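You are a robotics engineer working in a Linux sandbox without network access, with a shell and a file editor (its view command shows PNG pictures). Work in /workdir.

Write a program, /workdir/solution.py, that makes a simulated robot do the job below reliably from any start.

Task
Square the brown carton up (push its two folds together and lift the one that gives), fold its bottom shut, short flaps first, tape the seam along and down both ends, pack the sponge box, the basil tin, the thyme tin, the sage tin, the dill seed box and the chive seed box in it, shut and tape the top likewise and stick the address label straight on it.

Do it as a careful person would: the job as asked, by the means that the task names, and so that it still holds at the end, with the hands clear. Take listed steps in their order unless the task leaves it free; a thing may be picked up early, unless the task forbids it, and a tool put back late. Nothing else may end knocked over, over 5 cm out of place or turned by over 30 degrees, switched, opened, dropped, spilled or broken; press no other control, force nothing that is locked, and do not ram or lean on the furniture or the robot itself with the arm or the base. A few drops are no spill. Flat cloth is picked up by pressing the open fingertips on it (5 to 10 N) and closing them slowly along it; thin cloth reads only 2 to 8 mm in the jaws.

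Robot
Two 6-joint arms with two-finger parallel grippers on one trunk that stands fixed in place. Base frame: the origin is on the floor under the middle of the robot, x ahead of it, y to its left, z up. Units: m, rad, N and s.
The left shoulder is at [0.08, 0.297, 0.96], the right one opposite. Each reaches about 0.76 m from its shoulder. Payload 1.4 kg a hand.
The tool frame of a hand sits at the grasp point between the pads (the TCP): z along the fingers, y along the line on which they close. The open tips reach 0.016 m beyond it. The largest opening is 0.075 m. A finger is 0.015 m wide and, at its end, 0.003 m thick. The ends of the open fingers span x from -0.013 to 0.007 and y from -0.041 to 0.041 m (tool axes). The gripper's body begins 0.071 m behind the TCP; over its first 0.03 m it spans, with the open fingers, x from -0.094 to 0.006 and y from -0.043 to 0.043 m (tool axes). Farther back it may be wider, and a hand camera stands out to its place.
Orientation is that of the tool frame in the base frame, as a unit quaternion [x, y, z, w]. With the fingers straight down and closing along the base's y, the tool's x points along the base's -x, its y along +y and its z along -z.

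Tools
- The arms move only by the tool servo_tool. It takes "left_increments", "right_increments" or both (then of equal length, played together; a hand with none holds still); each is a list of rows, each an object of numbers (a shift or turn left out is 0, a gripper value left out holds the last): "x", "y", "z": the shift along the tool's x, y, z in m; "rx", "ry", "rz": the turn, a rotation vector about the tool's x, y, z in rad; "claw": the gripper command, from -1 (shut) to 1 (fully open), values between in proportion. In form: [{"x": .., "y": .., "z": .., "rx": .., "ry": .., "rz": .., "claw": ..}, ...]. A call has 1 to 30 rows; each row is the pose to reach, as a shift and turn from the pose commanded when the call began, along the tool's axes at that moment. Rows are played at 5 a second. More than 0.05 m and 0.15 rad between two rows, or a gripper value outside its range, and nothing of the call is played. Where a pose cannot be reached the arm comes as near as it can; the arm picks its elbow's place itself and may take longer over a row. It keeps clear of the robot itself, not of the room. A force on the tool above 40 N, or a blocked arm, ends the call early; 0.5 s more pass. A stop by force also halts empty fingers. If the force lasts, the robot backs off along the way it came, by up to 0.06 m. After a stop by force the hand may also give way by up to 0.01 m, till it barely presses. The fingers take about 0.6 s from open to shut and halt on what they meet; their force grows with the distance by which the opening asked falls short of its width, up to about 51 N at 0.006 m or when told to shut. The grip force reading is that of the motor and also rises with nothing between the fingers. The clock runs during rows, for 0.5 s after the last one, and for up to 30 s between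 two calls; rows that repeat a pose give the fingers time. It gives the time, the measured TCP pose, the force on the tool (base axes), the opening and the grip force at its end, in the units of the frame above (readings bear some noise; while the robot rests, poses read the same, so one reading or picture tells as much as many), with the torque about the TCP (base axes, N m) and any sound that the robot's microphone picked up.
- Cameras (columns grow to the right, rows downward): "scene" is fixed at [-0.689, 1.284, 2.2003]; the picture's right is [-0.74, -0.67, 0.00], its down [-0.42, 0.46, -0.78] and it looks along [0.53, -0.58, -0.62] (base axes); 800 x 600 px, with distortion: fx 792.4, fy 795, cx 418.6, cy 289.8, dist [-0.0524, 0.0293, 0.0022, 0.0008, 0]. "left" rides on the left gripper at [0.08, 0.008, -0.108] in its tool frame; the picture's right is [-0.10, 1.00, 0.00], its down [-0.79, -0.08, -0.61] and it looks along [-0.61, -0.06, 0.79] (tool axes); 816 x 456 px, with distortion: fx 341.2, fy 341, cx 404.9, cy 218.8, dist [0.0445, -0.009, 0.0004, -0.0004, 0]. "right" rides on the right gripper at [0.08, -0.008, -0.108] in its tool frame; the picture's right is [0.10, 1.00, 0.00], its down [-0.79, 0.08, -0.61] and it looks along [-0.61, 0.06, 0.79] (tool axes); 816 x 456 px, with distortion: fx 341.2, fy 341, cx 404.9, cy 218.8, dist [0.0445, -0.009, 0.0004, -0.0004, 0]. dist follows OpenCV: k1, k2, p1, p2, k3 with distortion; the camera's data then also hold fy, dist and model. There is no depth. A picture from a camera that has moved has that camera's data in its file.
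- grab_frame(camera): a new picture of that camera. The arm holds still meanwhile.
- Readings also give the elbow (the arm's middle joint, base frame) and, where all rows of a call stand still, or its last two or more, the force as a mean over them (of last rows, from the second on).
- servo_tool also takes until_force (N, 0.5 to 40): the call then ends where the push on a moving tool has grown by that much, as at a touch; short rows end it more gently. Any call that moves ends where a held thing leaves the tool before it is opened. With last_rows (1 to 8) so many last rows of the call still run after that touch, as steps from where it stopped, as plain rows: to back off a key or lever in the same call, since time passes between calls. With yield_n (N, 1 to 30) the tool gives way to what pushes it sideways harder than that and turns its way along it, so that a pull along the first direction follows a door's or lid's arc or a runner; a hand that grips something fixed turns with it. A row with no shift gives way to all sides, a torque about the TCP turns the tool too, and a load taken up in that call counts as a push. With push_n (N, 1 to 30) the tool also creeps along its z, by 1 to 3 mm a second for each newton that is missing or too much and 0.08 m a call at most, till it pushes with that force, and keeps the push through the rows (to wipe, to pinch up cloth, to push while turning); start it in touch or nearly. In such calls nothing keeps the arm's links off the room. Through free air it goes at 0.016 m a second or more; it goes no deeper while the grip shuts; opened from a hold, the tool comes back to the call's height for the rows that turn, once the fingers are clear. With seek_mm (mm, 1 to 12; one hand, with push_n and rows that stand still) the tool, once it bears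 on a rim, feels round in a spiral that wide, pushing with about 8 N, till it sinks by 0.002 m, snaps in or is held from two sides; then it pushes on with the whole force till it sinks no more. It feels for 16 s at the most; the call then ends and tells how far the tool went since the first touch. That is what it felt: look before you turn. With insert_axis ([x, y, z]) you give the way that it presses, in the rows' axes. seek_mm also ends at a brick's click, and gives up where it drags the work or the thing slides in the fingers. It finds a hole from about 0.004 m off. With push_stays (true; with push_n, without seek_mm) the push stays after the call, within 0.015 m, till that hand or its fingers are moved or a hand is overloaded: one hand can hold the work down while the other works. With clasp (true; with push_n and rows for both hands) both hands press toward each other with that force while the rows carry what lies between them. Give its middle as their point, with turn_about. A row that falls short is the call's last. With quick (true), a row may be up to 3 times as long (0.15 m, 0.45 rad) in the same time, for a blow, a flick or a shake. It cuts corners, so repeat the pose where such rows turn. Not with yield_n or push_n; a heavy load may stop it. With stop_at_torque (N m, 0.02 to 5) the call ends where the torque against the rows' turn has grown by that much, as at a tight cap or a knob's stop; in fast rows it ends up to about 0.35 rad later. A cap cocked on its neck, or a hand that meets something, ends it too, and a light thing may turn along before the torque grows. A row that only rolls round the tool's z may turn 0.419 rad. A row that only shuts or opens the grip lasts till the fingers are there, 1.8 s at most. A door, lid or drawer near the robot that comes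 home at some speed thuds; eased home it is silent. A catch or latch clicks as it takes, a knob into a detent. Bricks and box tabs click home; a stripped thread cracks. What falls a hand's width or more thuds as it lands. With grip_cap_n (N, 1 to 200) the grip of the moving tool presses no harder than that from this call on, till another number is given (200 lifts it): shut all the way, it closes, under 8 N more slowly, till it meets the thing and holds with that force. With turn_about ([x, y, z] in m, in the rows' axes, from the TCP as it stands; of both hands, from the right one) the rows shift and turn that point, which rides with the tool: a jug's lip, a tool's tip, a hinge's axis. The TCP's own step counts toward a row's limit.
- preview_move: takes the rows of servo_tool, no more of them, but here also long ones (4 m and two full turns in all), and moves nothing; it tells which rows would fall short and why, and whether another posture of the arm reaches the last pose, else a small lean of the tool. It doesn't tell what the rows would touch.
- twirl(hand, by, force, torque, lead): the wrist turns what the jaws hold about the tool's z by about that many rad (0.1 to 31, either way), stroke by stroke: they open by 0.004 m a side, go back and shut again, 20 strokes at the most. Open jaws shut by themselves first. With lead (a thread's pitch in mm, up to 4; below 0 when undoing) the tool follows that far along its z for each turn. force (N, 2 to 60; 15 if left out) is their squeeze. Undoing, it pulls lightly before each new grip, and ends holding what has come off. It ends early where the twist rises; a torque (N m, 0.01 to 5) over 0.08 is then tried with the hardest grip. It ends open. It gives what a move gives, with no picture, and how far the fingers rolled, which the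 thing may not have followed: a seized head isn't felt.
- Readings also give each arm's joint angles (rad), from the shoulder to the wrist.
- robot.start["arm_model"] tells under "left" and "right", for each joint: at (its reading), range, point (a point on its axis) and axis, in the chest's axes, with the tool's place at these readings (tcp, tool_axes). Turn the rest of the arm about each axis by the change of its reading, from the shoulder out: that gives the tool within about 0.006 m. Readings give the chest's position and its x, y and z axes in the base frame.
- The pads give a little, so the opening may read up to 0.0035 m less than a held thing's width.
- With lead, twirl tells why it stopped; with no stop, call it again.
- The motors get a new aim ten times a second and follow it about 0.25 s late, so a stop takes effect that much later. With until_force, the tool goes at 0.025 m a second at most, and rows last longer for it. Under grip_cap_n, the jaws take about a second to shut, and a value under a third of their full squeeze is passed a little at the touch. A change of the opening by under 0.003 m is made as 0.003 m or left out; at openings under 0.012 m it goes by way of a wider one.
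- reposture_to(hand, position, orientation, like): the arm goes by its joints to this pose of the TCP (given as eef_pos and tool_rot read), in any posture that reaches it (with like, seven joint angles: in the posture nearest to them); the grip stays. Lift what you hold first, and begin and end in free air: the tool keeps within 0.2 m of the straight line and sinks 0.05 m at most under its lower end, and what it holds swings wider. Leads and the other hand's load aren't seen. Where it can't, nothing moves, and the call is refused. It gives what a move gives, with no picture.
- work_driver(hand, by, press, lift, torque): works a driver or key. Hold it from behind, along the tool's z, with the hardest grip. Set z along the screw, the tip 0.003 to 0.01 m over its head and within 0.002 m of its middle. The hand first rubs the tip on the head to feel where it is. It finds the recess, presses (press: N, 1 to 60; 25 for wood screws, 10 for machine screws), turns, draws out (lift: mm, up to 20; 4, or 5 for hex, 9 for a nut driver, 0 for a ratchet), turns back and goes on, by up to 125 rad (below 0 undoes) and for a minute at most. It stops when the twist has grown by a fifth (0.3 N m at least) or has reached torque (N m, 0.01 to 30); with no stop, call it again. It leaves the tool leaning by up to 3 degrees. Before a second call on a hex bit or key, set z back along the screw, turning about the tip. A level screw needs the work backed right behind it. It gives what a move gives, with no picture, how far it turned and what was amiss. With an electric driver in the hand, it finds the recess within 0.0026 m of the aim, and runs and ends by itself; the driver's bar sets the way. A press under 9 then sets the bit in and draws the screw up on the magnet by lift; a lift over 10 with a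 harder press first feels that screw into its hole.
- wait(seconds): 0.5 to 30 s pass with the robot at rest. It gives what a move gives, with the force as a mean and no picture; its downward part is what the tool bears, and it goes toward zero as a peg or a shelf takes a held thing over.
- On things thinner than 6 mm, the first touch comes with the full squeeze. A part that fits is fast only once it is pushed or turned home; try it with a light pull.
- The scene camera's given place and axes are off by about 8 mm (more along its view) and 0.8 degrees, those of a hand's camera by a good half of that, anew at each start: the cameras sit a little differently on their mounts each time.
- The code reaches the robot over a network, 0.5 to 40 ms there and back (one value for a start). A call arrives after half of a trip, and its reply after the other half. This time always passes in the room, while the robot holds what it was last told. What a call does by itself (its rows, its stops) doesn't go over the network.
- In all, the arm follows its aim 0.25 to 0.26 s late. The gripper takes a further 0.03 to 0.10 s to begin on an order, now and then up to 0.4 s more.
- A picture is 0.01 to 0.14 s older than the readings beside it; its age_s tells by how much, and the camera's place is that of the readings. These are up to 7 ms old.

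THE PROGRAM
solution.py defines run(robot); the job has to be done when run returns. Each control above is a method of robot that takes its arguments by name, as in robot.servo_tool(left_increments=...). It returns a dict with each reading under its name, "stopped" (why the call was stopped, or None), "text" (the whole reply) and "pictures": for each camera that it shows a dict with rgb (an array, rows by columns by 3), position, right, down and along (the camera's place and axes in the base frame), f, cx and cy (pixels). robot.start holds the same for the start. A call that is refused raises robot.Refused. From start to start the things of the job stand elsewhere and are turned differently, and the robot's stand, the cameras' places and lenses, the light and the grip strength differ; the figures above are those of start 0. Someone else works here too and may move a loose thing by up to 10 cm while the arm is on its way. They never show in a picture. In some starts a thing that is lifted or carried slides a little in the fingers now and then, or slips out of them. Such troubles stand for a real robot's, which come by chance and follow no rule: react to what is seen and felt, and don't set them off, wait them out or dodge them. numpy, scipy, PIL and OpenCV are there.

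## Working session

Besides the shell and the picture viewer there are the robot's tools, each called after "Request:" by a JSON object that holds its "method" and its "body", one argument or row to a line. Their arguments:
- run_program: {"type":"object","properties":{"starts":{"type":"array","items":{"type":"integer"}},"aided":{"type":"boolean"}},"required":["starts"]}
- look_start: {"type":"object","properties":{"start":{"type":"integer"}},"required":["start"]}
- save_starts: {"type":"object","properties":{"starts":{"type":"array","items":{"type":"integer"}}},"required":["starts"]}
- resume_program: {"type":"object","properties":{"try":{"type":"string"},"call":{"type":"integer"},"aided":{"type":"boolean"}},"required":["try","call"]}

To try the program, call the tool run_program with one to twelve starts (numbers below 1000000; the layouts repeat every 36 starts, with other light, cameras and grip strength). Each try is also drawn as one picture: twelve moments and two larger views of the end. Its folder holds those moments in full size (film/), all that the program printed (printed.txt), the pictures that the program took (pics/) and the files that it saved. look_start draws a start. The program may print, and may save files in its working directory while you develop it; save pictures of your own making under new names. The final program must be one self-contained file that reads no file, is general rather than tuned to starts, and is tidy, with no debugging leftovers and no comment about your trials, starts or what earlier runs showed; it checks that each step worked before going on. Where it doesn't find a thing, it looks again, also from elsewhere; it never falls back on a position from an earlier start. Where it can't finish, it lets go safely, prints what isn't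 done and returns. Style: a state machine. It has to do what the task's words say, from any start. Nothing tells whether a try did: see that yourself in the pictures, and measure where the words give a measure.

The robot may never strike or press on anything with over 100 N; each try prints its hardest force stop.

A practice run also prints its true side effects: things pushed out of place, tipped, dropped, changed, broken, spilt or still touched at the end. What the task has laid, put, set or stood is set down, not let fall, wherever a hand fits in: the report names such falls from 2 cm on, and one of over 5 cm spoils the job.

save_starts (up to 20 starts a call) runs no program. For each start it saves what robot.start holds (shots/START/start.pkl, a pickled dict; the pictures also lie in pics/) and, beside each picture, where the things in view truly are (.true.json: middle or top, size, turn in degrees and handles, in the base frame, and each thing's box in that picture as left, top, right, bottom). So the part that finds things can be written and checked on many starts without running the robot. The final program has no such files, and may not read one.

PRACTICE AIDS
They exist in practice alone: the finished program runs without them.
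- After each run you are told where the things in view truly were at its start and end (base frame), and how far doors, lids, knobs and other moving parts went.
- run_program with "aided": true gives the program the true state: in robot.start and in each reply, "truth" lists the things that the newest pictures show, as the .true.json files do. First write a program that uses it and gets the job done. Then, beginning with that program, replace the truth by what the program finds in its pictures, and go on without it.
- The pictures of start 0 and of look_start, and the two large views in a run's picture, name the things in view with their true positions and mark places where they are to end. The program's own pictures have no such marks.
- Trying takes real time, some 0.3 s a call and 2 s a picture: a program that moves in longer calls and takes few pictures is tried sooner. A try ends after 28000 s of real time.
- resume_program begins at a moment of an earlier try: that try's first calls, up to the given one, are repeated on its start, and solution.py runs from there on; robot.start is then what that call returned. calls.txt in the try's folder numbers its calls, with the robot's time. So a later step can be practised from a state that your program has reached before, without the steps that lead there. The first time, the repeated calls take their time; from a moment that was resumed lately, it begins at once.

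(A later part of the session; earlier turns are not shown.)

```bash
cd /workdir && cat src/d_sight.py src/e_things.py src/g_touches.py
```

```text
# ------------------------------------------------------------------ pictures and calibration

ERROR_SIZES = np.r_[rad([0.25, 0.4, 0.6, 2.5, 1.5, 1.5]), [0.003] * 3, [0.003, 0.003, 0.004], rad([0.6] * 3)]
WOBBLE = np.r_[[0.0006] * 3, rad([0.12] * 3)]


class View:
    """A picture and the pose of the camera that took it."""

    def __init__(self, picture, hand=None, q=None):
        self.rgb, self.hand, self.q = picture['rgb'], hand, q
        self.lens = np.array([[picture['f'], 0, picture['cx']], [0, picture['fy'], picture['cy']], [0, 0, 1]])
        self.dist = np.array(picture['dist'], float)
        self.pose = pose(picture['position'], np.column_stack([picture[k] for k in ('right', 'down', 'along')]))

    def place(self, errors):
        self.pose = actual(self.hand, self.q, errors) @ camera_mount(self.hand, errors)
        return self.pose

    def slopes(self, pixels):
        return cv2.undistortPoints(np.array(pixels, float).reshape(-1, 1, 2), self.lens, self.dist).reshape(-1, 2)

    def rays(self, pixels):
        slopes = self.slopes(pixels)
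        return np.c_[slopes, np.ones(len(slopes))] @ self.pose[:3, :3].T

    def at_height(self, pixels, height):
        rays, eye = self.rays(pixels), self.pose[:3, 3]
        return eye + rays * ((height - eye[2]) / rays[:, 2:])

    def project(self, points):
        """Pixels of points; far outside the picture for those that the lens does not cover."""
        x, y, depth = np.moveaxis((np.asarray(points, float) - self.pose[:3, 3]) @ self.pose[:3, :3], -1, 0)
        x, y = (a / np.maximum(depth, 1e-4) for a in (x, y))
        k1, k2, p1, p2, k3 = self.dist
        r = x * x + y * y
        gain = 1 + r * (k1 + r * (k2 + r * k3))
        bent = np.stack([x * gain + 2 * p1 * x * y + p2 * (r + 2 * x * x), y * gain + 2 * p2 * x * y + p1 * (r + 2 * y * y)], -1)
        covered = r < 1.3 * norm(self.lens[:2, 2] / self.lens[0, 0]) ** 2
        return np.where(covered[..., None], bent * self.lens.diagonal()[:2] + self.lens[:2, 2], -1e4)


def find_tracks(views):
    """Marks seen in three or more views, each as rows of view number and the two slopes of its ray."""
    sift = cv2.SIFT_create(nfeatures=2500, contrastThreshold=0.012)
    greys = [cv2.cvtColor(view.rgb, cv2.COLOR_RGB2GRAY) for view in views]
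    spots, marks = [], []
    for grey, view in zip(greys, views):
        same = np.array([g for g, other in zip(greys, views) if other.hand == view.hand])
        gripper = (np.percentile(same, 80, axis=0) < 0.55 * np.median(same) + 15).astype('uint8')
        gripper[420:] = 1
        free = cv2.resize(1 - cv2.dilate(gripper, np.ones((11, 11))), None, fx=2, fy=2)
        even = np.clip(grey * (120 / np.median(grey)), 0, 255).astype('uint8')
        keys, words = sift.detectAndCompute(cv2.resize(even, None, fx=2, fy=2, interpolation=cv2.INTER_CUBIC), free)
        spots.append(view.slopes(np.array([key.pt for key in keys]) / 2 - 0.375))
        marks.append(np.sqrt(words / words.sum(1, keepdims=True)))
    parent = {}

    def root(a):
        while parent.setdefault(a, a) != a:
            a = parent[a]
        return a

    for i, j in itertools.combinations(range(len(views)), 2):
        likeness = marks[i] @ marks[j].T
        rows, best = np.arange(len(likeness)), likeness.argmax(1)
        mutual, top = likeness.argmax(0)[best] == rows, likeness[rows, best]
        likeness[rows, best] = 0
        good = np.flatnonzero(mutual & (1 - top < 0.6 * (1 - likeness.max(1))))
        if len(good) >= 15:
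            fits = cv2.findEssentialMat(spots[i][good], spots[j][best[good]], np.eye(3), cv2.RANSAC, 0.999, 0.0024)[1]
            for a in good[fits.ravel() > 0] if fits is not None and fits.sum() >= 12 else ():
                parent[root((i, a))] = root((j, best[a]))
    groups = {}
    for a in list(parent):
        groups.setdefault(root(a), []).append(a)
    return [np.array([(i, *spots[i][k]) for i, k in group]) for group in groups.values()
            if len({i for i, _ in group}) == len(group) >= 3]


def meeting_point(eyes, rays):
    """Where rays come nearest to each other, and how well that is defined."""
    rays = rays / norm(rays, axis=1, keepdims=True)
    across = np.eye(3) - rays[:, :, None] * rays[:, None, :]
    total = across.sum(0)
    return np.linalg.solve(total + 1e-9 * np.eye(3), np.einsum('nij,nj->i', across, eyes)), np.linalg.eigvalsh(total)[0]


def adjust(views, tracks):
    """Bundle adjustment: both arms' errors, the marks' places and how many marks each view shows."""
    count, arms = len(views), [HANDS.index(view.hand) for view in views]
    errors, wobble = np.zeros((2, 15)), np.zeros((count, 6))

    def cameras():
        return np.array([view.place(errors[arm]) @ nudge(w) for view, arm, w in zip(views, arms, wobble)])

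    C, points, seen = cameras(), [], []
    for track in tracks:
        i = track[:, 0].astype(int)
        rays = np.einsum('nij,nj->ni', C[i, :3, :3], np.c_[track[:, 1:], np.ones(len(i))])
        point, spread = meeting_point(C[i, :3, 3], rays)
        if spread > 0.02 and 0.2 < point[0] < 1.2 and 0.6 < point[2] < 1.3 and (((point - C[i, :3, 3]) * rays).sum(1) > 0.1).all():
            seen.append(np.c_[track, np.full(len(i), len(points))])
            points.append(point)
    if len(points) < 50:
        raise Trouble('too few marks to calibrate on')
    seen, points = np.concatenate(seen), np.array(points)
    i, slopes, j = seen[:, 0].astype(int), seen[:, 1:3], seen[:, 3].astype(int)
    sizes, pixel = np.r_[ERROR_SIZES, ERROR_SIZES, np.tile(WOBBLE, count)], 0.5 / views[0].lens[0, 0]
    for step in range(22):
        C = cameras()
        local = np.einsum('nji,nj->ni', C[i, :3, :3], points[j] - C[i, :3, 3])
        depth = np.maximum(local[:, 2:], 0.05)
        miss = (local[:, :2] / depth - slopes) / pixel
        weight = 1 / (1 + (norm(miss, axis=1) / max(1.2, 60 * 0.7 ** step)) ** 2)
        lens = np.concatenate([np.eye(2) / depth[:, None], (-local[:, :2] / depth ** 2)[:, :, None]], axis=2) / pixel
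        by_camera = np.concatenate([-lens, np.cross(lens, local[:, None])], axis=2)
        by_point = lens @ C[i, :3, :3].transpose(0, 2, 1)
        Wc, Wp = (J.transpose(0, 2, 1) * weight[:, None, None] for J in (by_camera, by_point))
        Hp, gp = np.tile(10 * np.eye(3), (len(points), 1, 1)), np.zeros((len(points), 3))
        Hc, gc, joint = np.zeros((count, 6, 6)), np.zeros((count, 6)), np.zeros((len(points), count, 6, 3))
        np.add.at(Hp, j, Wp @ by_point)
        np.add.at(gp, j, (Wp @ miss[:, :, None])[..., 0])
        np.add.at(Hc, i, Wc @ by_camera)
        np.add.at(gc, i, (Wc @ miss[:, :, None])[..., 0])
        joint[j, i] = Wc @ by_point
        joint, Hp = joint.reshape(len(points), count * 6, 3), np.linalg.inv(Hp)
        H = block_diag(*Hc) - np.tensordot(joint @ Hp, joint, ([0, 2], [0, 2]))
        g = gc.ravel() - np.einsum('pij,pj->i', joint @ Hp, gp)
        M = np.c_[np.zeros((count * 6, 30)), np.eye(count * 6)]
        for k, (view, arm) in enumerate(zip(views, arms)):
            moved = [view.place(errors[arm] + change) for change in np.eye(15) * 1e-5]
            moved = inv(view.place(errors[arm])) @ moved
            M[k * 6:k * 6 + 6, arm * 15:arm * 15 + 15] = np.c_[moved[:, :3, 3], rotvec(moved[:, :3, :3])].T / 1e-5
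        change = -np.linalg.solve(M.T @ H @ M + np.diag(sizes ** -2), M.T @ g + np.r_[errors.ravel(), wobble.ravel()] / sizes ** 2)
        errors += change[:30].reshape(2, 15)
        wobble += change[30:].reshape(count, 6)
        points -= np.einsum('pij,pj->pi', Hp, gp + np.einsum('pji,j->pi', joint, M @ change))
    for view, camera in zip(views, cameras()):
        view.pose = camera
    return errors, points[np.bincount(j, weight > 0.5) >= 3], np.bincount(i, weight > 0.5, count)


# ------------------------------------------------------------------ the things on the table

WALL, END = 0.0785, 0.1135  # half the carton's outer width and length
BOARD, FLAP, HEIGHT = 0.0035, 0.075, 0.1
BOTTOM_UP, UPRIGHT = TABLE + 0.176, TABLE + 0.103  # heights of the upper crease
TRAY_TOP = TABLE + 0.009
TRAY = vec(0.095, 0.135, 0.0045)

GUN_HEIGHT, HANDLE_WIDTH = TABLE + 0.038, 0.022
ROLLER, GUN_CENTRE, GUN_WEIGHT = vec(0.141, -0.05, 0), vec(0.035, 0, -0.005), vec(0, 0, 2.9)
GUN_SHAPE = np.r_[balls(grid(np.linspace(-0.137, -0.02, 6), [-0.017], [0]), 0.017),
                  balls([(0.04 + 0.03 * np.cos(a), 0.012 + 0.03 * np.sin(a), 0) for a in rad(range(0, 360, 45))], 0.027),
                  balls(grid((0.1, 0.125), [-0.04], [0]), 0.027)]
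LABEL, LABEL_HEIGHT = vec(0.057, 0.038, 0), TABLE + 0.084


@dataclass(eq=False)
class Ware:
    """One of the goods: its size, its place on the tray, and where it goes in the carton."""
    name: str
    size: np.ndarray
    on_tray: tuple
    across: float
    along: tuple
    base: float = 0.0

    @property
    def round(self):
        return self.size[0] == self.size[1]


TIN, SEED_BOX = vec(0.05, 0.05, 0.032), vec(0.06, 0.042, 0.024)
WARES = [Ware('sponge box', vec(0.08, 0.052, 0.042), (-0.047, 0.082), -0.008, (0.005, 0.005)),
         Ware('basil tin', TIN, (0.05, -0.088), 0.04, (0.032, 0.032)),
         Ware('thyme tin', TIN, (0.05, 0), 0.04, (-0.02, 0.03)),
         Ware('sage tin', TIN, (0.05, 0.088), 0.04, (-0.023, -0.023)),
         Ware('dill seed box', SEED_BOX, (-0.047, -0.09), 0.039, (0, 0), base=0.03),
         Ware('chive seed box', SEED_BOX, (-0.047, -0.008), -0.03, (0, 0), base=0.04)]


def standing_at(x, y, yaw, z=TABLE):
    return pose((x, y, z), Rz(yaw))


def on_table(T):
    return standing_at(T[0, 3], T[1, 3], yaw_of(T))


def corners(half):
    return grid(*((-h, h) if h else [0] for h in half))


class Lie(Enum):
    """How the carton rests on the table."""
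    TUBE = 'on a long wall, open at both ends'
    BOTTOM_UP = 'bottom up'
    ON_SIDE = 'on a long wall, with its bottom shut'
    UPRIGHT = 'upright'


@dataclass
class Carton:
    """The carton's place on the table, how far it is opened, and how far its upper flaps are folded in."""
    place: np.ndarray
    lie: Lie = Lie.TUBE
    opening: float = rad(2)
    flaps: np.ndarray = field(default_factory=lambda: np.zeros(4))  # far, left, near, right

    @property
    def crease(self):
        return raised(self.place, (BOTTOM_UP if self.lie is Lie.BOTTOM_UP else UPRIGHT) - TABLE)

    @property
    def bounds(self):
        """The lowest and highest corner of a box round it, in the frame of its place."""
        reach = HEIGHT / 2 + FLAP
        if self.lie is Lie.TUBE:
            over, up = 0.152 * np.cos(self.opening), 0.152 * np.sin(self.opening)
            return vec(-reach, -END - max(over, 0), 0), vec(reach, END - min(over, 0), up + 2 * BOARD)
        if self.lie is Lie.ON_SIDE:
            return vec(-reach, -END, 0), vec(HEIGHT / 2 + BOARD, END, 2 * WALL)
        return vec(-WALL, -END, 0), vec(WALL, END, self.crease[2, 3] - TABLE + max(FLAP * np.cos(self.flaps.min()), BOARD))


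class Bench:
    """What is known of the things on the table, kept as the rig's obstacles."""

    def __init__(self, rig):
        self.obstacles = rig.obstacles
        self.marks = np.zeros((0, 2))
        self.station = self.gun = self.carton = None
        self.wares = {}

    def stands_on_table(self, T, half):
        self.marks = np.r_[self.marks, apply(T, corners(half))[:, :2]]

    def on_the_table(self, points):
        """How far points lie inside the part of the table that things were seen to stand on."""
        planes = ConvexHull(self.marks).equations
        return -(points[:, :2] @ planes[:, :2].T + planes[:, 2]).max()

    def set_poster(self, foot):
        self.obstacles['poster'] = foot @ pose(R=Ry(rad(30))) @ pose((0.1, 0, 0.15)), vec(0.1, 0.215, 0.155)
        self.stands_on_table(foot, (0, 0.21, 0))

    def set_tray(self, T):
        self.obstacles['tray'] = raised(on_table(T), TRAY[2]), TRAY
        self.stands_on_table(T, TRAY)

    def set_station(self, T):
        """T is the tape gun's own place, on a board that it shares with the label feeder."""
        self.station = T
        board = T @ pose((0, -0.068, -0.0335)), vec(0.165, 0.135, 0.0045)
        edge = apply(board[0], corners(board[1]))[:, 1].min()
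        self.obstacles.update({'board': board, 'feeder': (T @ pose((0.008, -0.137, 0.01)), vec(0.075, 0.06, 0.039)),
                               'wall': (pose((0.5, edge - 0.265, 1.2)), vec(1, 0.2, 1))})
        self.stands_on_table(*board)

    def set_gun(self, T):
        self.gun = T
        self.forget('gun')
        if T is not None:
            self.obstacles.update({'gun roll': (T @ pose((0.04, 0.012, 0)), vec(0.05, 0.05, 0.029)),
                                   'gun nose': (T @ pose((0.11, -0.035, 0)), vec(0.045, 0.03, 0.029)),
                                   'gun handle': (T @ pose((-0.08, -0.017, 0)), vec(0.073, 0.013, 0.018))})

    def set_ware(self, ware, T):
        self.wares[ware.name] = T
        self.forget(ware.name)
        if T is not None:
            self.obstacles[ware.name] = T, ware.size / 2

    def set_carton(self, carton):
        self.carton = carton
        low, high = carton.bounds
        self.obstacles['carton'] = carton.place @ pose((low + high) / 2), (high - low) / 2

    def forget(self, prefix):
        for name in [name for name in self.obstacles if name.startswith(prefix)]:
            del self.obstacles[name]


# ------------------------------------------------------------------ how the hands meet the things
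# A touch is a tool pose and the force that its fingertip exerts, both in the carton's frame: x across
# the carton and away from the robot, y along it to the left, z up.


def fingertip(p, R, point=FINGERTIP):
    return pose(p, R) @ pose(-np.asarray(point))


def leaning(hand, lean, pitch=0.0):
    """Fingers down, with the wrist leaning out to the hand's own side."""
    return Ry(pitch) @ Rx(-SIDE[hand] * lean) @ DOWN


def on_flat(height, force=0.0):
    """Both hands on top of the flat carton."""
    return {hand: (fingertip((-0.01, 0.105 * side - 0.075, height), leaning(hand, 0.35, -0.15)), -Z * force)
            for hand, side in SIDE.items()}


def at_folds(angle, force=0.0, gap=0.0, height=0.0):
    """The left hand stops one fold of the flat carton while the right one lifts the other by an angle."""
    stop = vec(-0.01, 0.112 + gap, 0.003)
    fold = vec(-0.01, -0.11 - gap - 0.152 * np.cos(angle), max(0.152 * np.sin(angle), 0.003))
    push, seat = unit(stop - fold) * force, -2 * Z * (height == 0)
    return {LEFT: (fingertip(stop + Z * height, leaning(LEFT, 0.5, -0.15)), seat - push),
            RIGHT: (fingertip(fold + Z * height, leaning(RIGHT, 0.5 + 0.1 * min(angle, 1.3), -0.15)), push + seat * (angle == 0))}


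def rising(lying, goal, angle, lift=0.0):
    """The middle of the open tube on its way from lying to standing, with z toward its bottom flaps."""
    height = WALL * np.cos(angle) + (HEIGHT / 2 + FLAP) * np.sin(angle) + lift
    return raised(blend(lying, goal, angle / (np.pi / 2)), height) @ pose(R=Ry(angle - np.pi / 2))


def on_flap(hand, slant, tilt=0.0, drop=0.0, depth=0.028):
    """The jaws round the edge of the tube's upper long flap, in the frame that rising gives."""
    side = SIDE[hand]
    R = axes((0, -side * np.sin(slant), -np.cos(slant)), (0, side * np.cos(slant), -np.sin(slant)))
    return pose((WALL - BOARD / 2, side * 0.04, HEIGHT / 2 + FLAP), Ry(tilt)) @ pose((drop, 0, -depth), R)


def flipping(hand, slant, lying, goal):
    """The poses that stand the tube up: lift the flap's edge with open jaws, then pinch it and turn it upright."""
    start, caged = rising(lying, goal, 0), rad(30)
    reach = [start @ on_flap(hand, slant, caged, depth=depth) for depth in (-0.035, 0.028)]
    tip = [rising(lying, goal, a) @ on_flap(hand, slant, caged - a, 0.02) for a in np.linspace(0, caged, 3)]
    pinch = rising(lying, goal, caged) @ on_flap(hand, slant, depth=0.02)
    turn = [rising(lying, goal, a, 0.025) @ on_flap(hand, slant, depth=0.02) for a in np.linspace(caged, np.pi / 2, 6)]
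    return reach, tip, pinch, turn


def at_ends(gap=0.0, force=0.0, height=-0.022):
    """The closed fingertips on the two short walls."""
    return {hand: (fingertip((0, side * (END + 0.003 + gap), height), leaning(hand, rad(30), 0.3 * side - 0.4)),
                   -Y * side * force) for hand, side in SIDE.items()}


def on_short_flaps(angle, force=0.0, gap=0.0):
    touches, lean = {}, rad(np.interp(deg(angle), (0, 90, 140, 160), (30, 15, 0, -4)))
    for hand, side in SIDE.items():
        out, along = vec(0, side * np.cos(angle), np.sin(angle)), vec(0, -side * np.sin(angle), np.cos(angle))
        radius = np.interp(deg(angle), (90, 170), (0.052, 0.044))
        p = vec(-0.032, side * (END - BOARD / 2), 0) + along * radius + out * (0.005 + gap)
        touches[hand] = fingertip(p, leaning(hand, lean)), -out * force
    return touches


def on_long_flap(hand, angle, radius, force=NO_FORCE, gap=0.0):
    """The left hand works the far flap and the right hand the near one; a force's x points inward."""
    side = SIDE[hand]
    out, along = vec(side * np.cos(angle), 0, np.sin(angle)), vec(-side * np.sin(angle), 0, np.cos(angle))
    p = vec(side * (WALL - BOARD / 2), 0, 0) + along * radius + out * (0.002 + gap)
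    if hand == LEFT:
        R = leaning(hand, rad(45), -angle / 9)
    else:
        R = leaning(hand, rad(45), angle / 9 - rad(25)) @ Rz(-np.pi / 2)
    return fingertip(p, R, (0.007, -side * 0.003, 0.016)), force * vec(-side, 1, 1)


def astride(height=0.0, force=NO_FORCE):
    """The left hand's open fingers on both long flaps."""
    return {LEFT: (fingertip((0, 0.05, 0.004 + height), leaning(LEFT, rad(15)) @ Rz(np.pi / 2), (0.007, 0, 0.016)), force)}


def on_corner(height=0.0, force=0.0):
    """Both left fingertips, edge on so that they don't sink in, on the far corner of the top and out of the tape gun's way."""
    R = Rz(rad(50)) @ Ry(rad(64)) @ DOWN @ Rz(rad(178))
    return {LEFT: (fingertip((0.058, 0.055, 0.003 + height), R, (0.007, 0, 0.016)), -Z * force)}


def on_axle(x, z, pitch, gap=0.0, force=0.0):
    """The closed fingertips as an axle through the short walls, for the carton to swing on."""
    return {hand: (fingertip((x - 0.004 * side, side * (END + 0.002 + gap), z), leaning(hand, rad(38), pitch)),
                   force * vec(0, -side, 0.07)) for hand, side in SIDE.items()}


def on_seam(along, height, lean=0.0):
    """The tape gun with its roller so far along the seam and over the top, leaning forward by some degrees."""
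    return pose((0, along, 0.003 + height), Rx(-rad(lean)) @ np.column_stack([-Z, -Y, -X])) @ pose(-ROLLER)


def parked(station):
    """The gun turned on its board so that the right hand can take it either way round."""
    return station @ pose((-0.12, 0.015, 0), Rz(rad(60))) @ pose((-0.04, -0.012, 0))


# The right tool in the gun's frame: for moving it about, and for taping with its nose down.
CARRYING_HOLD = pose((-0.068, -0.017, 0), Ry(-0.55) @ DOWN)
TAPING_HOLD = pose((-0.045, -0.017, 0), DOWN @ Rz(np.pi))


def bearing(G, hold, force=NO_FORCE):
    """The right hand's command for having the gun at G, with its roller exerting a force."""
    T, back = G @ hold, inv(hold)
    return pressing(RIGHT, T, GUN_WEIGHT, apply(back, GUN_CENTRE)) @ inv(T) @ pressing(RIGHT, T, force, apply(back, ROLLER))


def packing_lean(along):
    """The hand fits in the carton only if it leans the more, the farther along it reaches."""
    return rad(5) + 6.5 * along


def on_ware(ware, lean):
    return fingertip((0, 0, ware.size[2] / 2 - 0.015), Ry(-lean) @ np.diag([1.0, -1, -1]))


def in_carton(ware, lean, across, along, height):
    """The left tool holding a ware so high over the carton's floor, in the floor's frame."""
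    R = Rz(np.pi / 2) @ Rx(-8 * across) @ Ry(lean - packing_lean(along))
    return pose((across, along, height + ware.size[2] / 2), R) @ on_ware(ware, lean)


def shaft(floor):
    """The open carton's walls and flaps, as boxes."""
    sides = ((WALL - BOARD, END), (END - BOARD, WALL)) * 2
    return [(floor @ pose(R=Rz(k * np.pi / 2)) @ pose((inside + 0.03, 0, 0.085)), vec(0.03, span + 0.06, 0.085))
            for k, (inside, span) in enumerate(sides)]


# What the hands must be able to reach in each step.
SQUARING = [at_folds(0, gap=0.008), at_folds(rad(45))]
SQUARED = [at_folds(rad(75)), *({LEFT: (T, NO_FORCE)} for T in flipping(LEFT, rad(30), pose(), pose())[0])]
FOLDING_YAWS = (0, 10, 20)
FOLDING = [on_short_flaps(0, gap=0.02), on_short_flaps(rad(90)),
           {hand: on_long_flap(hand, 0, 0.061, gap=0.02) for hand in HANDS},
           {hand: on_long_flap(hand, 0, -0.015, gap=0.015) for hand in HANDS}]
TAPING = [on_seam(-0.15, -0.06), on_seam(-0.11, 0.018), on_seam(0.03, 0.012, 26), on_seam(0.125, 0.012, 52),
          on_seam(0.125, -0.066, 33), on_seam(0.17, -0.04, 36)]
# The axle's place and the hands' pitch where a quarter turn begins, at its top and at its end.
FIRST_QUARTER = (-0.055, 0.125, rad(-55)), (-0.016, 0.195, rad(10)), (0, 0.132, rad(10))
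SECOND_QUARTER = (-0.045, WALL, rad(-30)), (-0.035, 0.138, rad(10)), (-0.033, 0.095, rad(10))
TURNING = [on_axle(x, z + TABLE - BOTTOM_UP, pitch, 0.02) for x, z, pitch in FIRST_QUARTER + SECOND_QUARTER[::2]]
PACKING = [{LEFT: (raised(in_carton(ware, 0, ware.across, ware.along[0], ware.base), TABLE + 0.008 - UPRIGHT), NO_FORCE)}
           for ware in (WARES[0], WARES[1], WARES[5])]
# The closed fingers push the first ware against the near wall.
MAKING_ROOM = [fingertip((across, 0.006, height), Rz(np.pi / 2) @ Rx(roll) @ Ry(-0.1) @ np.diag([1.0, -1, -1]))
               for across, height, roll in ((0.035, 0.06, -0.15), (0.035, 0.026, -0.15), (-0.014, 0.026, 0.05), (0, 0.07, 0))]
```

```bash
cd /workdir && cat src/h_job.py
```

```text
# ------------------------------------------------------------------ the job

class State(Enum):
    SURVEY = 'find the things'
    SQUARE = 'square the carton up'
    STAND = 'stand it bottom up'
    FOLD_SHORT = 'fold the short flaps'
    FOLD_LONG = 'fold the long flaps'
    TAPE = 'tape the seam'
    TURN = 'turn the carton upright'
    PACK = 'pack the goods'
    RETURN_GUN = 'put the tape gun back'
    LABEL = 'stick the label on'
    DONE = 'done'


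REST = {hand: pose((0.33, 0.33 * side, 0.98), DOWN) for hand, side in SIDE.items()}


class Job:
    """Each state looks at the work and, unless it finds its step done, acts and comes round to look again."""

    def __init__(self, rig, bench, eyes):
        self.rig, self.bench, self.eyes = rig, bench, eyes
        self.hold = None
        self.packed = []

    # ---- helpers

    def commands(self, frame, touches):
        return {hand: self.rig.poised(hand, frame @ T, frame[:3, :3] @ force) for hand, (T, force) in touches.items()}

    def work(self, frame, *touches, **options):
        self.rig.move(*(self.commands(frame, touch) for touch in touches), **options)

    def reach(self, frame, touches, opening=0.0):
        """Bring the hands through free air to these touches, and make sure that the carton is still there."""
        for hand, T in self.commands(frame, touches).items():
            self.rig.travel(hand, T, opening)
        self.eyes.confirm_carton(touches)

    def expect(self, **changes):
        self.bench.set_carton(replace(self.bench.carton, **changes))

    def site(self, carton, yaws, touches, held=()):
        """The best place for a carton, turned by one of the yaws, for these touches and with the gun held so."""
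        rig, yaws = self.rig, rad(yaws)
        height = 0 if carton.lie is Lie.TUBE else carton.crease[2, 3] - TABLE
        low, high = carton.bounds
        outline = balls(np.unique(np.r_[grid(np.linspace(low[0], high[0], 7), (low[1], high[1]), (0.004, high[2])),
                                        grid((low[0], high[0]), np.linspace(low[1], high[1], 9), (0.004, high[2]))], axis=0))
        poses = [(hand, raised(T, height), NO_LOAD) for touch in touches for hand, (T, _) in touch.items()]
        poses += [(RIGHT, raised(G, height) @ TAPING_HOLD, carried(inv(TAPING_HOLD), GUN_SHAPE)) for G in held]
        things = rig.around(('carton', 'table'))
        others = rig.around(('carton', 'table', 'gun')) if held else things

        def worth(place):
            ring = carried(place, outline)
            rooms = [rig.gaps(ring, things).min(), self.bench.on_the_table(ring) + 0.05]
            if min(rooms) < 0.002:
                return min(rooms) - 1
            for hand, T, load in poses:
                q, margin = inverse(hand, place @ T)
                rooms.append(0.1 * margin)
                if margin < -0.4:
                    return margin
                rooms.append(rig.gaps(np.r_[rig.shape(hand, q, 0.0), carried(place @ T, load)], others).min())
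            rooms = np.minimum(rooms, 0.02)
            return rooms.min() + rooms.mean() - 0.01 * norm(apart(place, carton.place) * vec(1, 0.1))

        if min(yaws) - 0.1 < yaw_of(carton.place) < max(yaws) + 0.1:
            staying = worth(carton.place) + 0.008
        else:
            staying = -np.inf
        if staying > 0.04:
            return carton.place
        places = grid(np.arange(0.32, 0.58, 0.03), np.arange(-0.18, 0.23, 0.03), yaws)
        x, y, yaw = max(places, key=lambda place: worth(standing_at(*place)))
        best = max((standing_at(x + dx, y + dy, yaw) for dx, dy in grid(*[(-0.012, 0, 0.012)] * 2)), key=worth)
        return carton.place if staying >= worth(best) else best

    def shove(self, goal):
        """Slide the standing carton between the fingertips to another place; false if it is there already."""
        carton = self.bench.carton
        if goal is carton.place:
            return False
        start, end = carton.crease, replace(carton, place=goal).crease
        self.reach(start, at_ends(0.025, height=0.005))
        self.work(start, at_ends(force=3), speed=0.04, dwell=1)
        self.rig.move(*(self.commands(blend(start, end, t), at_ends(force=3)) for t in np.linspace(0, 1, 7)[1:]),
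                      speed=0.05, turn=0.25, dwell=2)
        self.expect(place=goal)
        self.work(end, at_ends(0.025, height=0.005), speed=0.05)
        return True

    def settle(self, yaws, touches, held=()):
        """Bring the standing carton to where these touches can be made; gives the frame of its upper crease."""
        if self.shove(self.site(self.bench.carton, yaws, touches, held)):
            self.eyes.find_carton()
        return self.bench.carton.crease

    def recover(self, trouble):
        """Come clear after a step that failed, lay down what is still held, and look at what became of the things."""
        rig, bench = self.rig, self.bench
        if isinstance(trouble, Slipped) and self.hold is not None:
            G = rig.at(RIGHT) @ inv(self.hold)
            self.release_gun(standing_at(G[0, 3], G[1, 3], yaw_of(G), GUN_HEIGHT))
        for hand in HANDS:
            rig.back_off(hand)
        if self.hold is not None:
            self.park_gun()
        if bench.carton:
            self.eyes.find_carton()

    # ---- squaring and standing up

    def square(self):
        tube = self.eyes.find_carton()
        if tube.opening > rad(72):
            return State.STAND
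        if tube.opening < rad(10):
            self.drag(self.site(tube, (-10, 0, 10), SQUARING))
        self.open_up(self.bench.carton)
        return State.SQUARE

    def drag(self, goal):
        start = self.bench.carton.place
        if goal is start:
            return
        self.reach(start, on_flat(0.05))
        self.work(start, on_flat(0.015), on_flat(0.009, 6), speed=0.06, dwell=2)
        self.rig.move(*(self.commands(blend(start, goal, t), on_flat(0.009, 6)) for t in (0.33, 0.67, 1)),
                      speed=0.04, turn=0.2, dwell=2)
        self.expect(place=goal)
        self.work(goal, on_flat(0.05))
        self.eyes.find_carton()

    def open_up(self, tube):
        """Push the folds together, then lay the tube over the other way so that it springs back to square."""
        C, start = tube.place, tube.opening * (tube.opening > rad(10))
        goal = self.site(replace(tube, place=C @ pose(-0.12 * Y), opening=rad(150)), (-10, 0, 10), SQUARED)
        self.reach(C, at_folds(start, gap=0.008, height=0.05))
        self.work(C, at_folds(start, gap=0.008), speed=0.05)
        self.work(C, at_folds(start, gap=-0.003), speed=0.02, dwell=1)
        self.work(C, at_folds(start, 5), speed=0.03, dwell=1)
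        if not start:
            self.work(C, at_folds(rad(4.9), 12), speed=0.03, dwell=2)
        squeeze = ((9, 17, 0), (15, 18, 0), (25, 17, 0), (35, 14, 0), (45, 10, 0), (55, 7, 0.15), (65, 5, 0.4), (75, 3, 1))
        self.rig.move(*(self.commands(blend(C, goal, part), at_folds(rad(angle), force))
                        for angle, force, part in squeeze if rad(angle) > start), speed=0.04, dwell=1)

        def over(angle, inward=0.0, down=0.0, gap=0.0):
            return {RIGHT: (at_folds(rad(angle), gap=gap, height=1.5 * gap)[RIGHT][0], vec(0, inward, -down))}

        self.work(goal, over(88, 3, 3), over(88, 3, 10), speed=0.04, dwell=1)
        self.work(goal, *({LEFT: at_folds(0, gap=gap, height=height)[LEFT]} for gap, height in ((0.04, 0.04), (0.12, 0.12), (0.24, 0.2))))
        self.work(goal, over(100, 2, 9), over(112, 1, 7), over(125, 0, 5), over(140, 0, 4), over(150, 0, 3), speed=0.05, dwell=10)
        self.work(goal, *(over(angle, gap=0.003) for angle in (135, 120, 105, 90, 75)), over(75, gap=0.03), speed=0.06)
        self.expect(place=goal, opening=rad(85))

    def stand(self):
        rig, carton = self.rig, self.bench.carton
        if carton.lie is Lie.BOTTOM_UP:
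            return State.FOLD_SHORT
        lying = carton.place @ pose(-Y * 0.076 * np.cos(carton.opening))
        goal = self.site(replace(carton, lie=Lie.BOTTOM_UP), FOLDING_YAWS, FOLDING)

        def worth(way):
            reach, tip, pinch, turn = flipping(*way, lying, goal)
            joints = [inverse(way[0], T) for T in reach + tip + turn]
            return min(min(0.1 * margin, rig.clearance(way[0], q, 0.04, ('carton',))) for q, margin in joints)

        hand, slant = max(itertools.product(HANDS, rad((30, 45, 60))), key=lambda way: min(worth(way), 0.015) - 0.01 * way[1])
        reach, tip, pinch, turn = flipping(hand, slant, lying, goal)
        rig.travel(OTHER[hand], REST[OTHER[hand]])
        rig.travel(hand, reach[0], 0.04)
        self.eyes.confirm_carton([hand])
        try:
            rig.follow(hand, reach[1], *tip, speed=0.05)
            rig.follow(hand, pinch, speed=0.03, opening={hand: 0}, dwell=3, grip_cap_n=200)
            rig.follow(hand, *turn, speed=0.08, dwell=1)
            rig.follow(hand, raised(turn[-1], -0.028), speed=0.03, dwell=1)
        finally:
            rig.grip(hand, 0.04)
            rig.follow(hand, rig.aim[hand] @ pose(-Z * 0.05))
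            self.eyes.find_carton(Carton(goal, Lie.BOTTOM_UP, carton.opening), carton)
        return State.STAND

    # ---- folding

    def fold_short(self):
        if self.bench.carton.flaps[1::2].min() > rad(78):
            return State.FOLD_LONG
        B = self.settle(FOLDING_YAWS, FOLDING)
        self.reach(B, on_short_flaps(0, gap=0.025))
        self.work(B, *(on_short_flaps(a, 4) for a in rad(np.linspace(0, 160, 17))), speed=0.06)
        self.rig.wait(8)
        self.work(B, *(on_short_flaps(a) for a in rad(np.linspace(160, 60, 11))), on_short_flaps(rad(60), gap=0.03), speed=0.06)
        self.expect(flaps=rad((0, 86, 0, 86)))
        self.eyes.find_carton()
        return State.FOLD_SHORT

    def fold_long(self):
        flaps = self.bench.carton.flaps
        if flaps[::2].min() > rad(40):
            return State.TAPE
        B = self.settle(FOLDING_YAWS, FOLDING)
        for hand in (RIGHT, LEFT):
            if flaps[2 if hand == RIGHT else 0] <= rad(40):
                self.fold_flap(B, hand, beside_folded=hand == LEFT or flaps[0] > rad(40))
        self.eyes.find_carton()
        return State.FOLD_LONG

    def fold_flap(self, B, hand, beside_folded):
        """Fold one long flap down while the other hand keeps the carton from sliding."""
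        other, stop = OTHER[hand], -0.015 if beside_folded else 0.035

        def folding(angle, pressed=True):
            radius = 0.061 - angle / 9000
            push = 4.4 * min(1, angle / 12) * vec(np.cos(rad(angle)), 0, -np.sin(rad(angle)) - 0.3) * pressed
            return {hand: on_long_flap(hand, rad(angle), radius, -8 * Z if angle == 90 and pressed else push),
                    other: on_long_flap(other, rad(1.6 * push[0]) * (stop > 0), stop, push * X, gap=0.002 * (angle == 90))}

        self.reach(B, {other: on_long_flap(other, 0, max(stop, 0.01), gap=0.022), hand: on_long_flap(hand, 0, 0.061, gap=0.022)})
        self.work(B, {other: on_long_flap(other, 0, stop, gap=0.015)})
        self.work(B, *map(folding, (0, 6, 12, 20, 30, 45, 60, 75, 88, 90)), speed=0.04)
        self.rig.wait(7)
        self.work(B, *({hand: folding(angle, False)[hand]} for angle in (80, 65, 50, 35, 20)),
                  {other: on_long_flap(other, 0, max(stop, 0.01), gap=0.022), hand: on_long_flap(hand, rad(15), 0.075, gap=0.02)}, speed=0.06)
        flaps = self.bench.carton.flaps.copy()
        flaps[2 if hand == RIGHT else 0] = rad(52)
        self.expect(flaps=flaps)

    # ---- taping

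    def take_gun(self, hold):
        rig = self.rig
        for _ in range(3):
            G = self.bench.gun
            rig.travel(RIGHT, raised(G @ hold, 0.07), 0.05)
            if apart(self.eyes.find_gun(), G)[0] < 0.015:
                break
        G = self.bench.gun
        rig.follow(RIGHT, raised(G @ hold, 0.045), G @ hold, speed=0.05, dwell=1)
        rig.grip(RIGHT, 0)
        if abs(rig.width(RIGHT) - HANDLE_WIDTH) > 0.005:
            rig.grip(RIGHT, 0.05)
            raise Trouble('the hand missed the tape gun')
        self.hold, rig.loads[RIGHT] = hold, carried(inv(hold), GUN_SHAPE)
        self.bench.set_gun(None)
        return G

    def put_gun(self, G):
        rig, hold = self.rig, self.hold
        rig.follow(RIGHT, bearing(raised(G, 0.003), hold), speed=0.05)
        rig.follow(RIGHT, G @ hold, speed=0.03, dwell=1)
        self.release_gun(G)

    def release_gun(self, G):
        self.hold, self.rig.loads[RIGHT] = None, NO_LOAD
        self.bench.set_gun(G)
        self.rig.grip(RIGHT, 0.05)
        self.rig.follow(RIGHT, raised(self.rig.aim[RIGHT], 0.07))
        self.eyes.find_gun()

    def park_gun(self):
        park = parked(self.bench.station)
        self.rig.travel(LEFT, REST[LEFT])
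        self.rig.travel(RIGHT, bearing(raised(park, 0.05), self.hold), speed=0.15)
        self.put_gun(park)

    def move_gun(self, goal):
        """Carry the gun low over its board to another place on it."""
        start = self.take_gun(CARRYING_HOLD)
        self.rig.follow(RIGHT, *(bearing(raised(blend(start, goal, t), 0.03), self.hold) for t in np.linspace(0, 1, 5)), speed=0.07)
        self.put_gun(goal)

    def tape(self):
        rig, bench = self.rig, self.bench
        if bench.carton.flaps.min() > rad(80):
            return State.TURN if bench.carton.lie is Lie.BOTTOM_UP else State.RETURN_GUN
        park = parked(bench.station)
        if apart(bench.gun, park)[1] > rad(20):
            self.move_gun(park)
        B = self.settle((48, 56, 64), [astride(), on_corner()], TAPING)
        G = self.take_gun(TAPING_HOLD)
        rig.follow(RIGHT, bearing(raised(G, 0.06), self.hold), speed=0.08)
        rig.travel(RIGHT, bearing(B @ on_seam(-0.16, -0.05), self.hold), speed=0.15)
        self.hold = self.eyes.find_hold(self.hold)
        rig.loads[RIGHT] = carried(inv(self.hold), GUN_SHAPE)
        self.lay_tape(B)
        self.park_gun()
        self.eyes.find_carton()
        return State.TAPE

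    def lay_tape(self, B):
        """Roll the tape up one short wall, along the seam and down the other, then cut it."""
        rig = self.rig

        def gun(along, height, lean=0, push=NO_FORCE):
            return {RIGHT: bearing(B @ on_seam(along, height, lean), self.hold, B[:3, :3] @ push)}

        def left(touch):
            return self.commands(B, touch)

        self.reach(B, astride(0.07), 0.055)
        self.work(B, astride(0.01), astride(force=-20 * Z), speed=0.05, dwell=2)
        self.expect(flaps=rad([90] * 4))
        rig.move(gun(-0.14, -0.06), gun(-0.125, -0.06, 0, 6.5 * Y) | left(astride(force=-20 * Z - 4 * Y)), speed=0.04, dwell=2)
        rig.move(gun(-0.125, -0.008, 0, 6.5 * Y), speed=0.03, dwell=1)
        rig.move(gun(-0.128, -0.004) | left(astride(force=-20 * Z)), gun(-0.128, 0.012), gun(-0.108, 0.018),
                 gun(-0.102, 0.0115, 0, -7 * Z), speed=0.04, dwell=1)
        rig.move(gun(-0.05, 0.0115, 0, -7 * Z), speed=0.03, dwell=1)
        self.work(B, astride(0.06), speed=0.06)
        rig.travel(LEFT, left(on_corner(0.025))[LEFT], 0)
        self.work(B, on_corner(force=2), on_corner(force=20), speed=0.06, dwell=2)
        rig.move(gun(0.03, 0.0115, 26, -7 * Z), gun(0.105, 0.0115, 52, -7 * Z), speed=0.05, turn=0.3, dwell=1)
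        rig.move(gun(0.11, 0.014, 52), gun(0.129, 0.012, 52), gun(0.13, -0.008, 52), gun(0.125, -0.012, 52, -5.5 * Y), speed=0.04, dwell=1)
        rig.move(gun(0.125, -0.066, 52, -5.5 * Y), speed=0.03, dwell=1)
        for lean in (40, 33):
            rig.move(gun(0.125, -0.066, lean, -5.5 * Y), speed=0.04, turn=0.25, dwell=2)
        rig.move(gun(0.135, -0.066, 36), gun(0.17, -0.04, 36), speed=0.05, dwell=1)
        self.work(B, on_corner(force=2), speed=0.05, dwell=1)
        self.work(B, on_corner(0.04), speed=0.08)

    def return_gun(self):
        distance, angle = apart(self.bench.gun, self.bench.station)
        if distance < 0.02 and angle < rad(12):
            return State.LABEL
        self.move_gun(self.bench.station)
        return State.RETURN_GUN

    # ---- turning over and packing

    def turn(self):
        carton = self.bench.carton
        if carton.lie is Lie.UPRIGHT:
            return State.PACK
        if carton.lie is Lie.BOTTOM_UP:
            self.settle((-8, 0, 8), TURNING)
            self.swing(*FIRST_QUARTER, Lie.ON_SIDE, 0.013)
        else:
            self.swing(*SECOND_QUARTER, Lie.UPRIGHT, -0.035)
        return State.TURN

    def swing(self, start, top, end, lie, travel):
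        """Lift the carton on an off-centre axle, let it swing by a quarter turn and set it down."""
        carton = self.bench.carton
        C = carton.place
        self.reach(C, on_axle(*start, gap=0.02))
        try:
            self.work(C, on_axle(*start, force=8), speed=0.05, dwell=1)
            self.work(C, *(on_axle(*np.add(start, np.subtract(top, start) * t), force=8) for t in (0.35, 0.7, 1)),
                      speed=0.04, turn=0.3, dwell=4)
            self.work(C, on_axle(*end, force=8), speed=0.035, dwell=2)
            self.work(C, on_axle(*end, gap=0.02), speed=0.05)
        finally:
            self.eyes.find_carton(Carton(C @ pose(X * travel), lie, carton.opening), carton)

    def pack(self):
        waiting = [ware for ware in WARES if ware not in self.packed]
        if not waiting:
            return State.FOLD_SHORT
        if not self.packed:
            self.settle((-35, -20, -5), PACKING)
            self.rig.travel(RIGHT, REST[RIGHT])
        self.stow(waiting[0], self.pick(waiting[0]))
        self.eyes.find_carton()
        return State.PACK

    def pick(self, ware):
        """Take a ware by its top with the left hand; gives the hand's lean."""
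        rig, opening, ideal = self.rig, min(JAW, ware.size[1] + 0.022), packing_lean(np.mean(ware.along))
        ways = grid(rad(np.arange(0, 360, 45 if ware.round else 180)), ideal + rad((-25, -15, -8, 0, 8)))
        for _ in range(3):
            place = self.bench.wares[ware.name]

            def worth(way):
                q, margin = inverse(LEFT, place @ pose(R=Rz(way[0])) @ on_ware(ware, way[1]))
                room = rig.clearance(LEFT, q, opening, ('table', 'tray', ware.name))
                return 3 * min(margin, 0.15) + 40 * min(room, 0.012) - 0.02 * abs(q[5]) - 0.3 * abs(way[1] - ideal)

            turn, lean = max(ways, key=worth)
            grasp = pose(R=Rz(turn)) @ on_ware(ware, lean)
            rig.travel(LEFT, raised(place @ grasp, 0.06), opening)
            if apart(self.eyes.find_ware(ware), place)[0] < 0.015:
                break
        T = self.bench.wares[ware.name] @ grasp
        rig.follow(LEFT, raised(T, 0.035), T, speed=0.06, dwell=1)
        rig.grip(LEFT, 0, force=15)
        if abs(rig.width(LEFT) - ware.size[1]) > 0.005:
            rig.grip(LEFT, opening)
            raise Trouble(f'the hand missed the {ware.name}')
        rig.loads[LEFT] = balls(inv(grasp)[:3, 3], ware.size[2] / 2 + 0.005)
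        rig.follow(LEFT, raised(T, 0.06))
        self.bench.forget(ware.name)
        return lean

    def stow(self, ware, lean):
        rig, floor = self.rig, raised(self.bench.carton.place, 0.008)
        boxes, held = shaft(floor) + rig.around(('carton', 'table')), inv(on_ware(ware, lean))
        rig.loads[LEFT], load = NO_LOAD, rig.loads[LEFT]

        def fitted(across, along, height, room, hold):
            T = floor @ in_carton(ware, lean, across, along, height)
            T = rig.eased(LEFT, T, held[:3, 3], boxes, ware.size[1] + 0.006, room, hold)
            thing = inv(floor) @ T @ held
            return raised(T, height + abs(thing[2, :3]) @ ware.size / 2 - thing[2, 3])

        over = max(0.048, ware.base + 0.014)
        way = [fitted(0, 0.023, height, 0.012, 0.3) for height in (0.19, 0.14, 0.1, over + 0.015)]
        down = [fitted(ware.across, ware.along[0], over, 0.005, 1)]
        down += [fitted(ware.across, along, ware.base + 0.003, 0.005, 2) for along in ware.along]
        rig.loads[LEFT] = load
        rig.travel(LEFT, way[0])
        rig.loads[LEFT] = NO_LOAD
        try:
            rig.follow(LEFT, *way[1:], speed=0.08)
            rig.follow(LEFT, *down, speed=0.04, dwell=1)
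            rig.grip(LEFT, ware.size[1] + 0.008)
            self.packed.append(ware)
            rig.follow(LEFT, raised(down[-1], 0.03), way[-1], speed=0.05)
            if ware is WARES[0]:
                rig.grip(LEFT, 0)
                rig.follow(LEFT, *(rig.eased(LEFT, floor @ T, FINGERTIP, boxes, 0.0, 0.005, 2) for T in MAKING_ROOM), speed=0.04)
        finally:
            rig.follow(LEFT, *way[2::-1])
```

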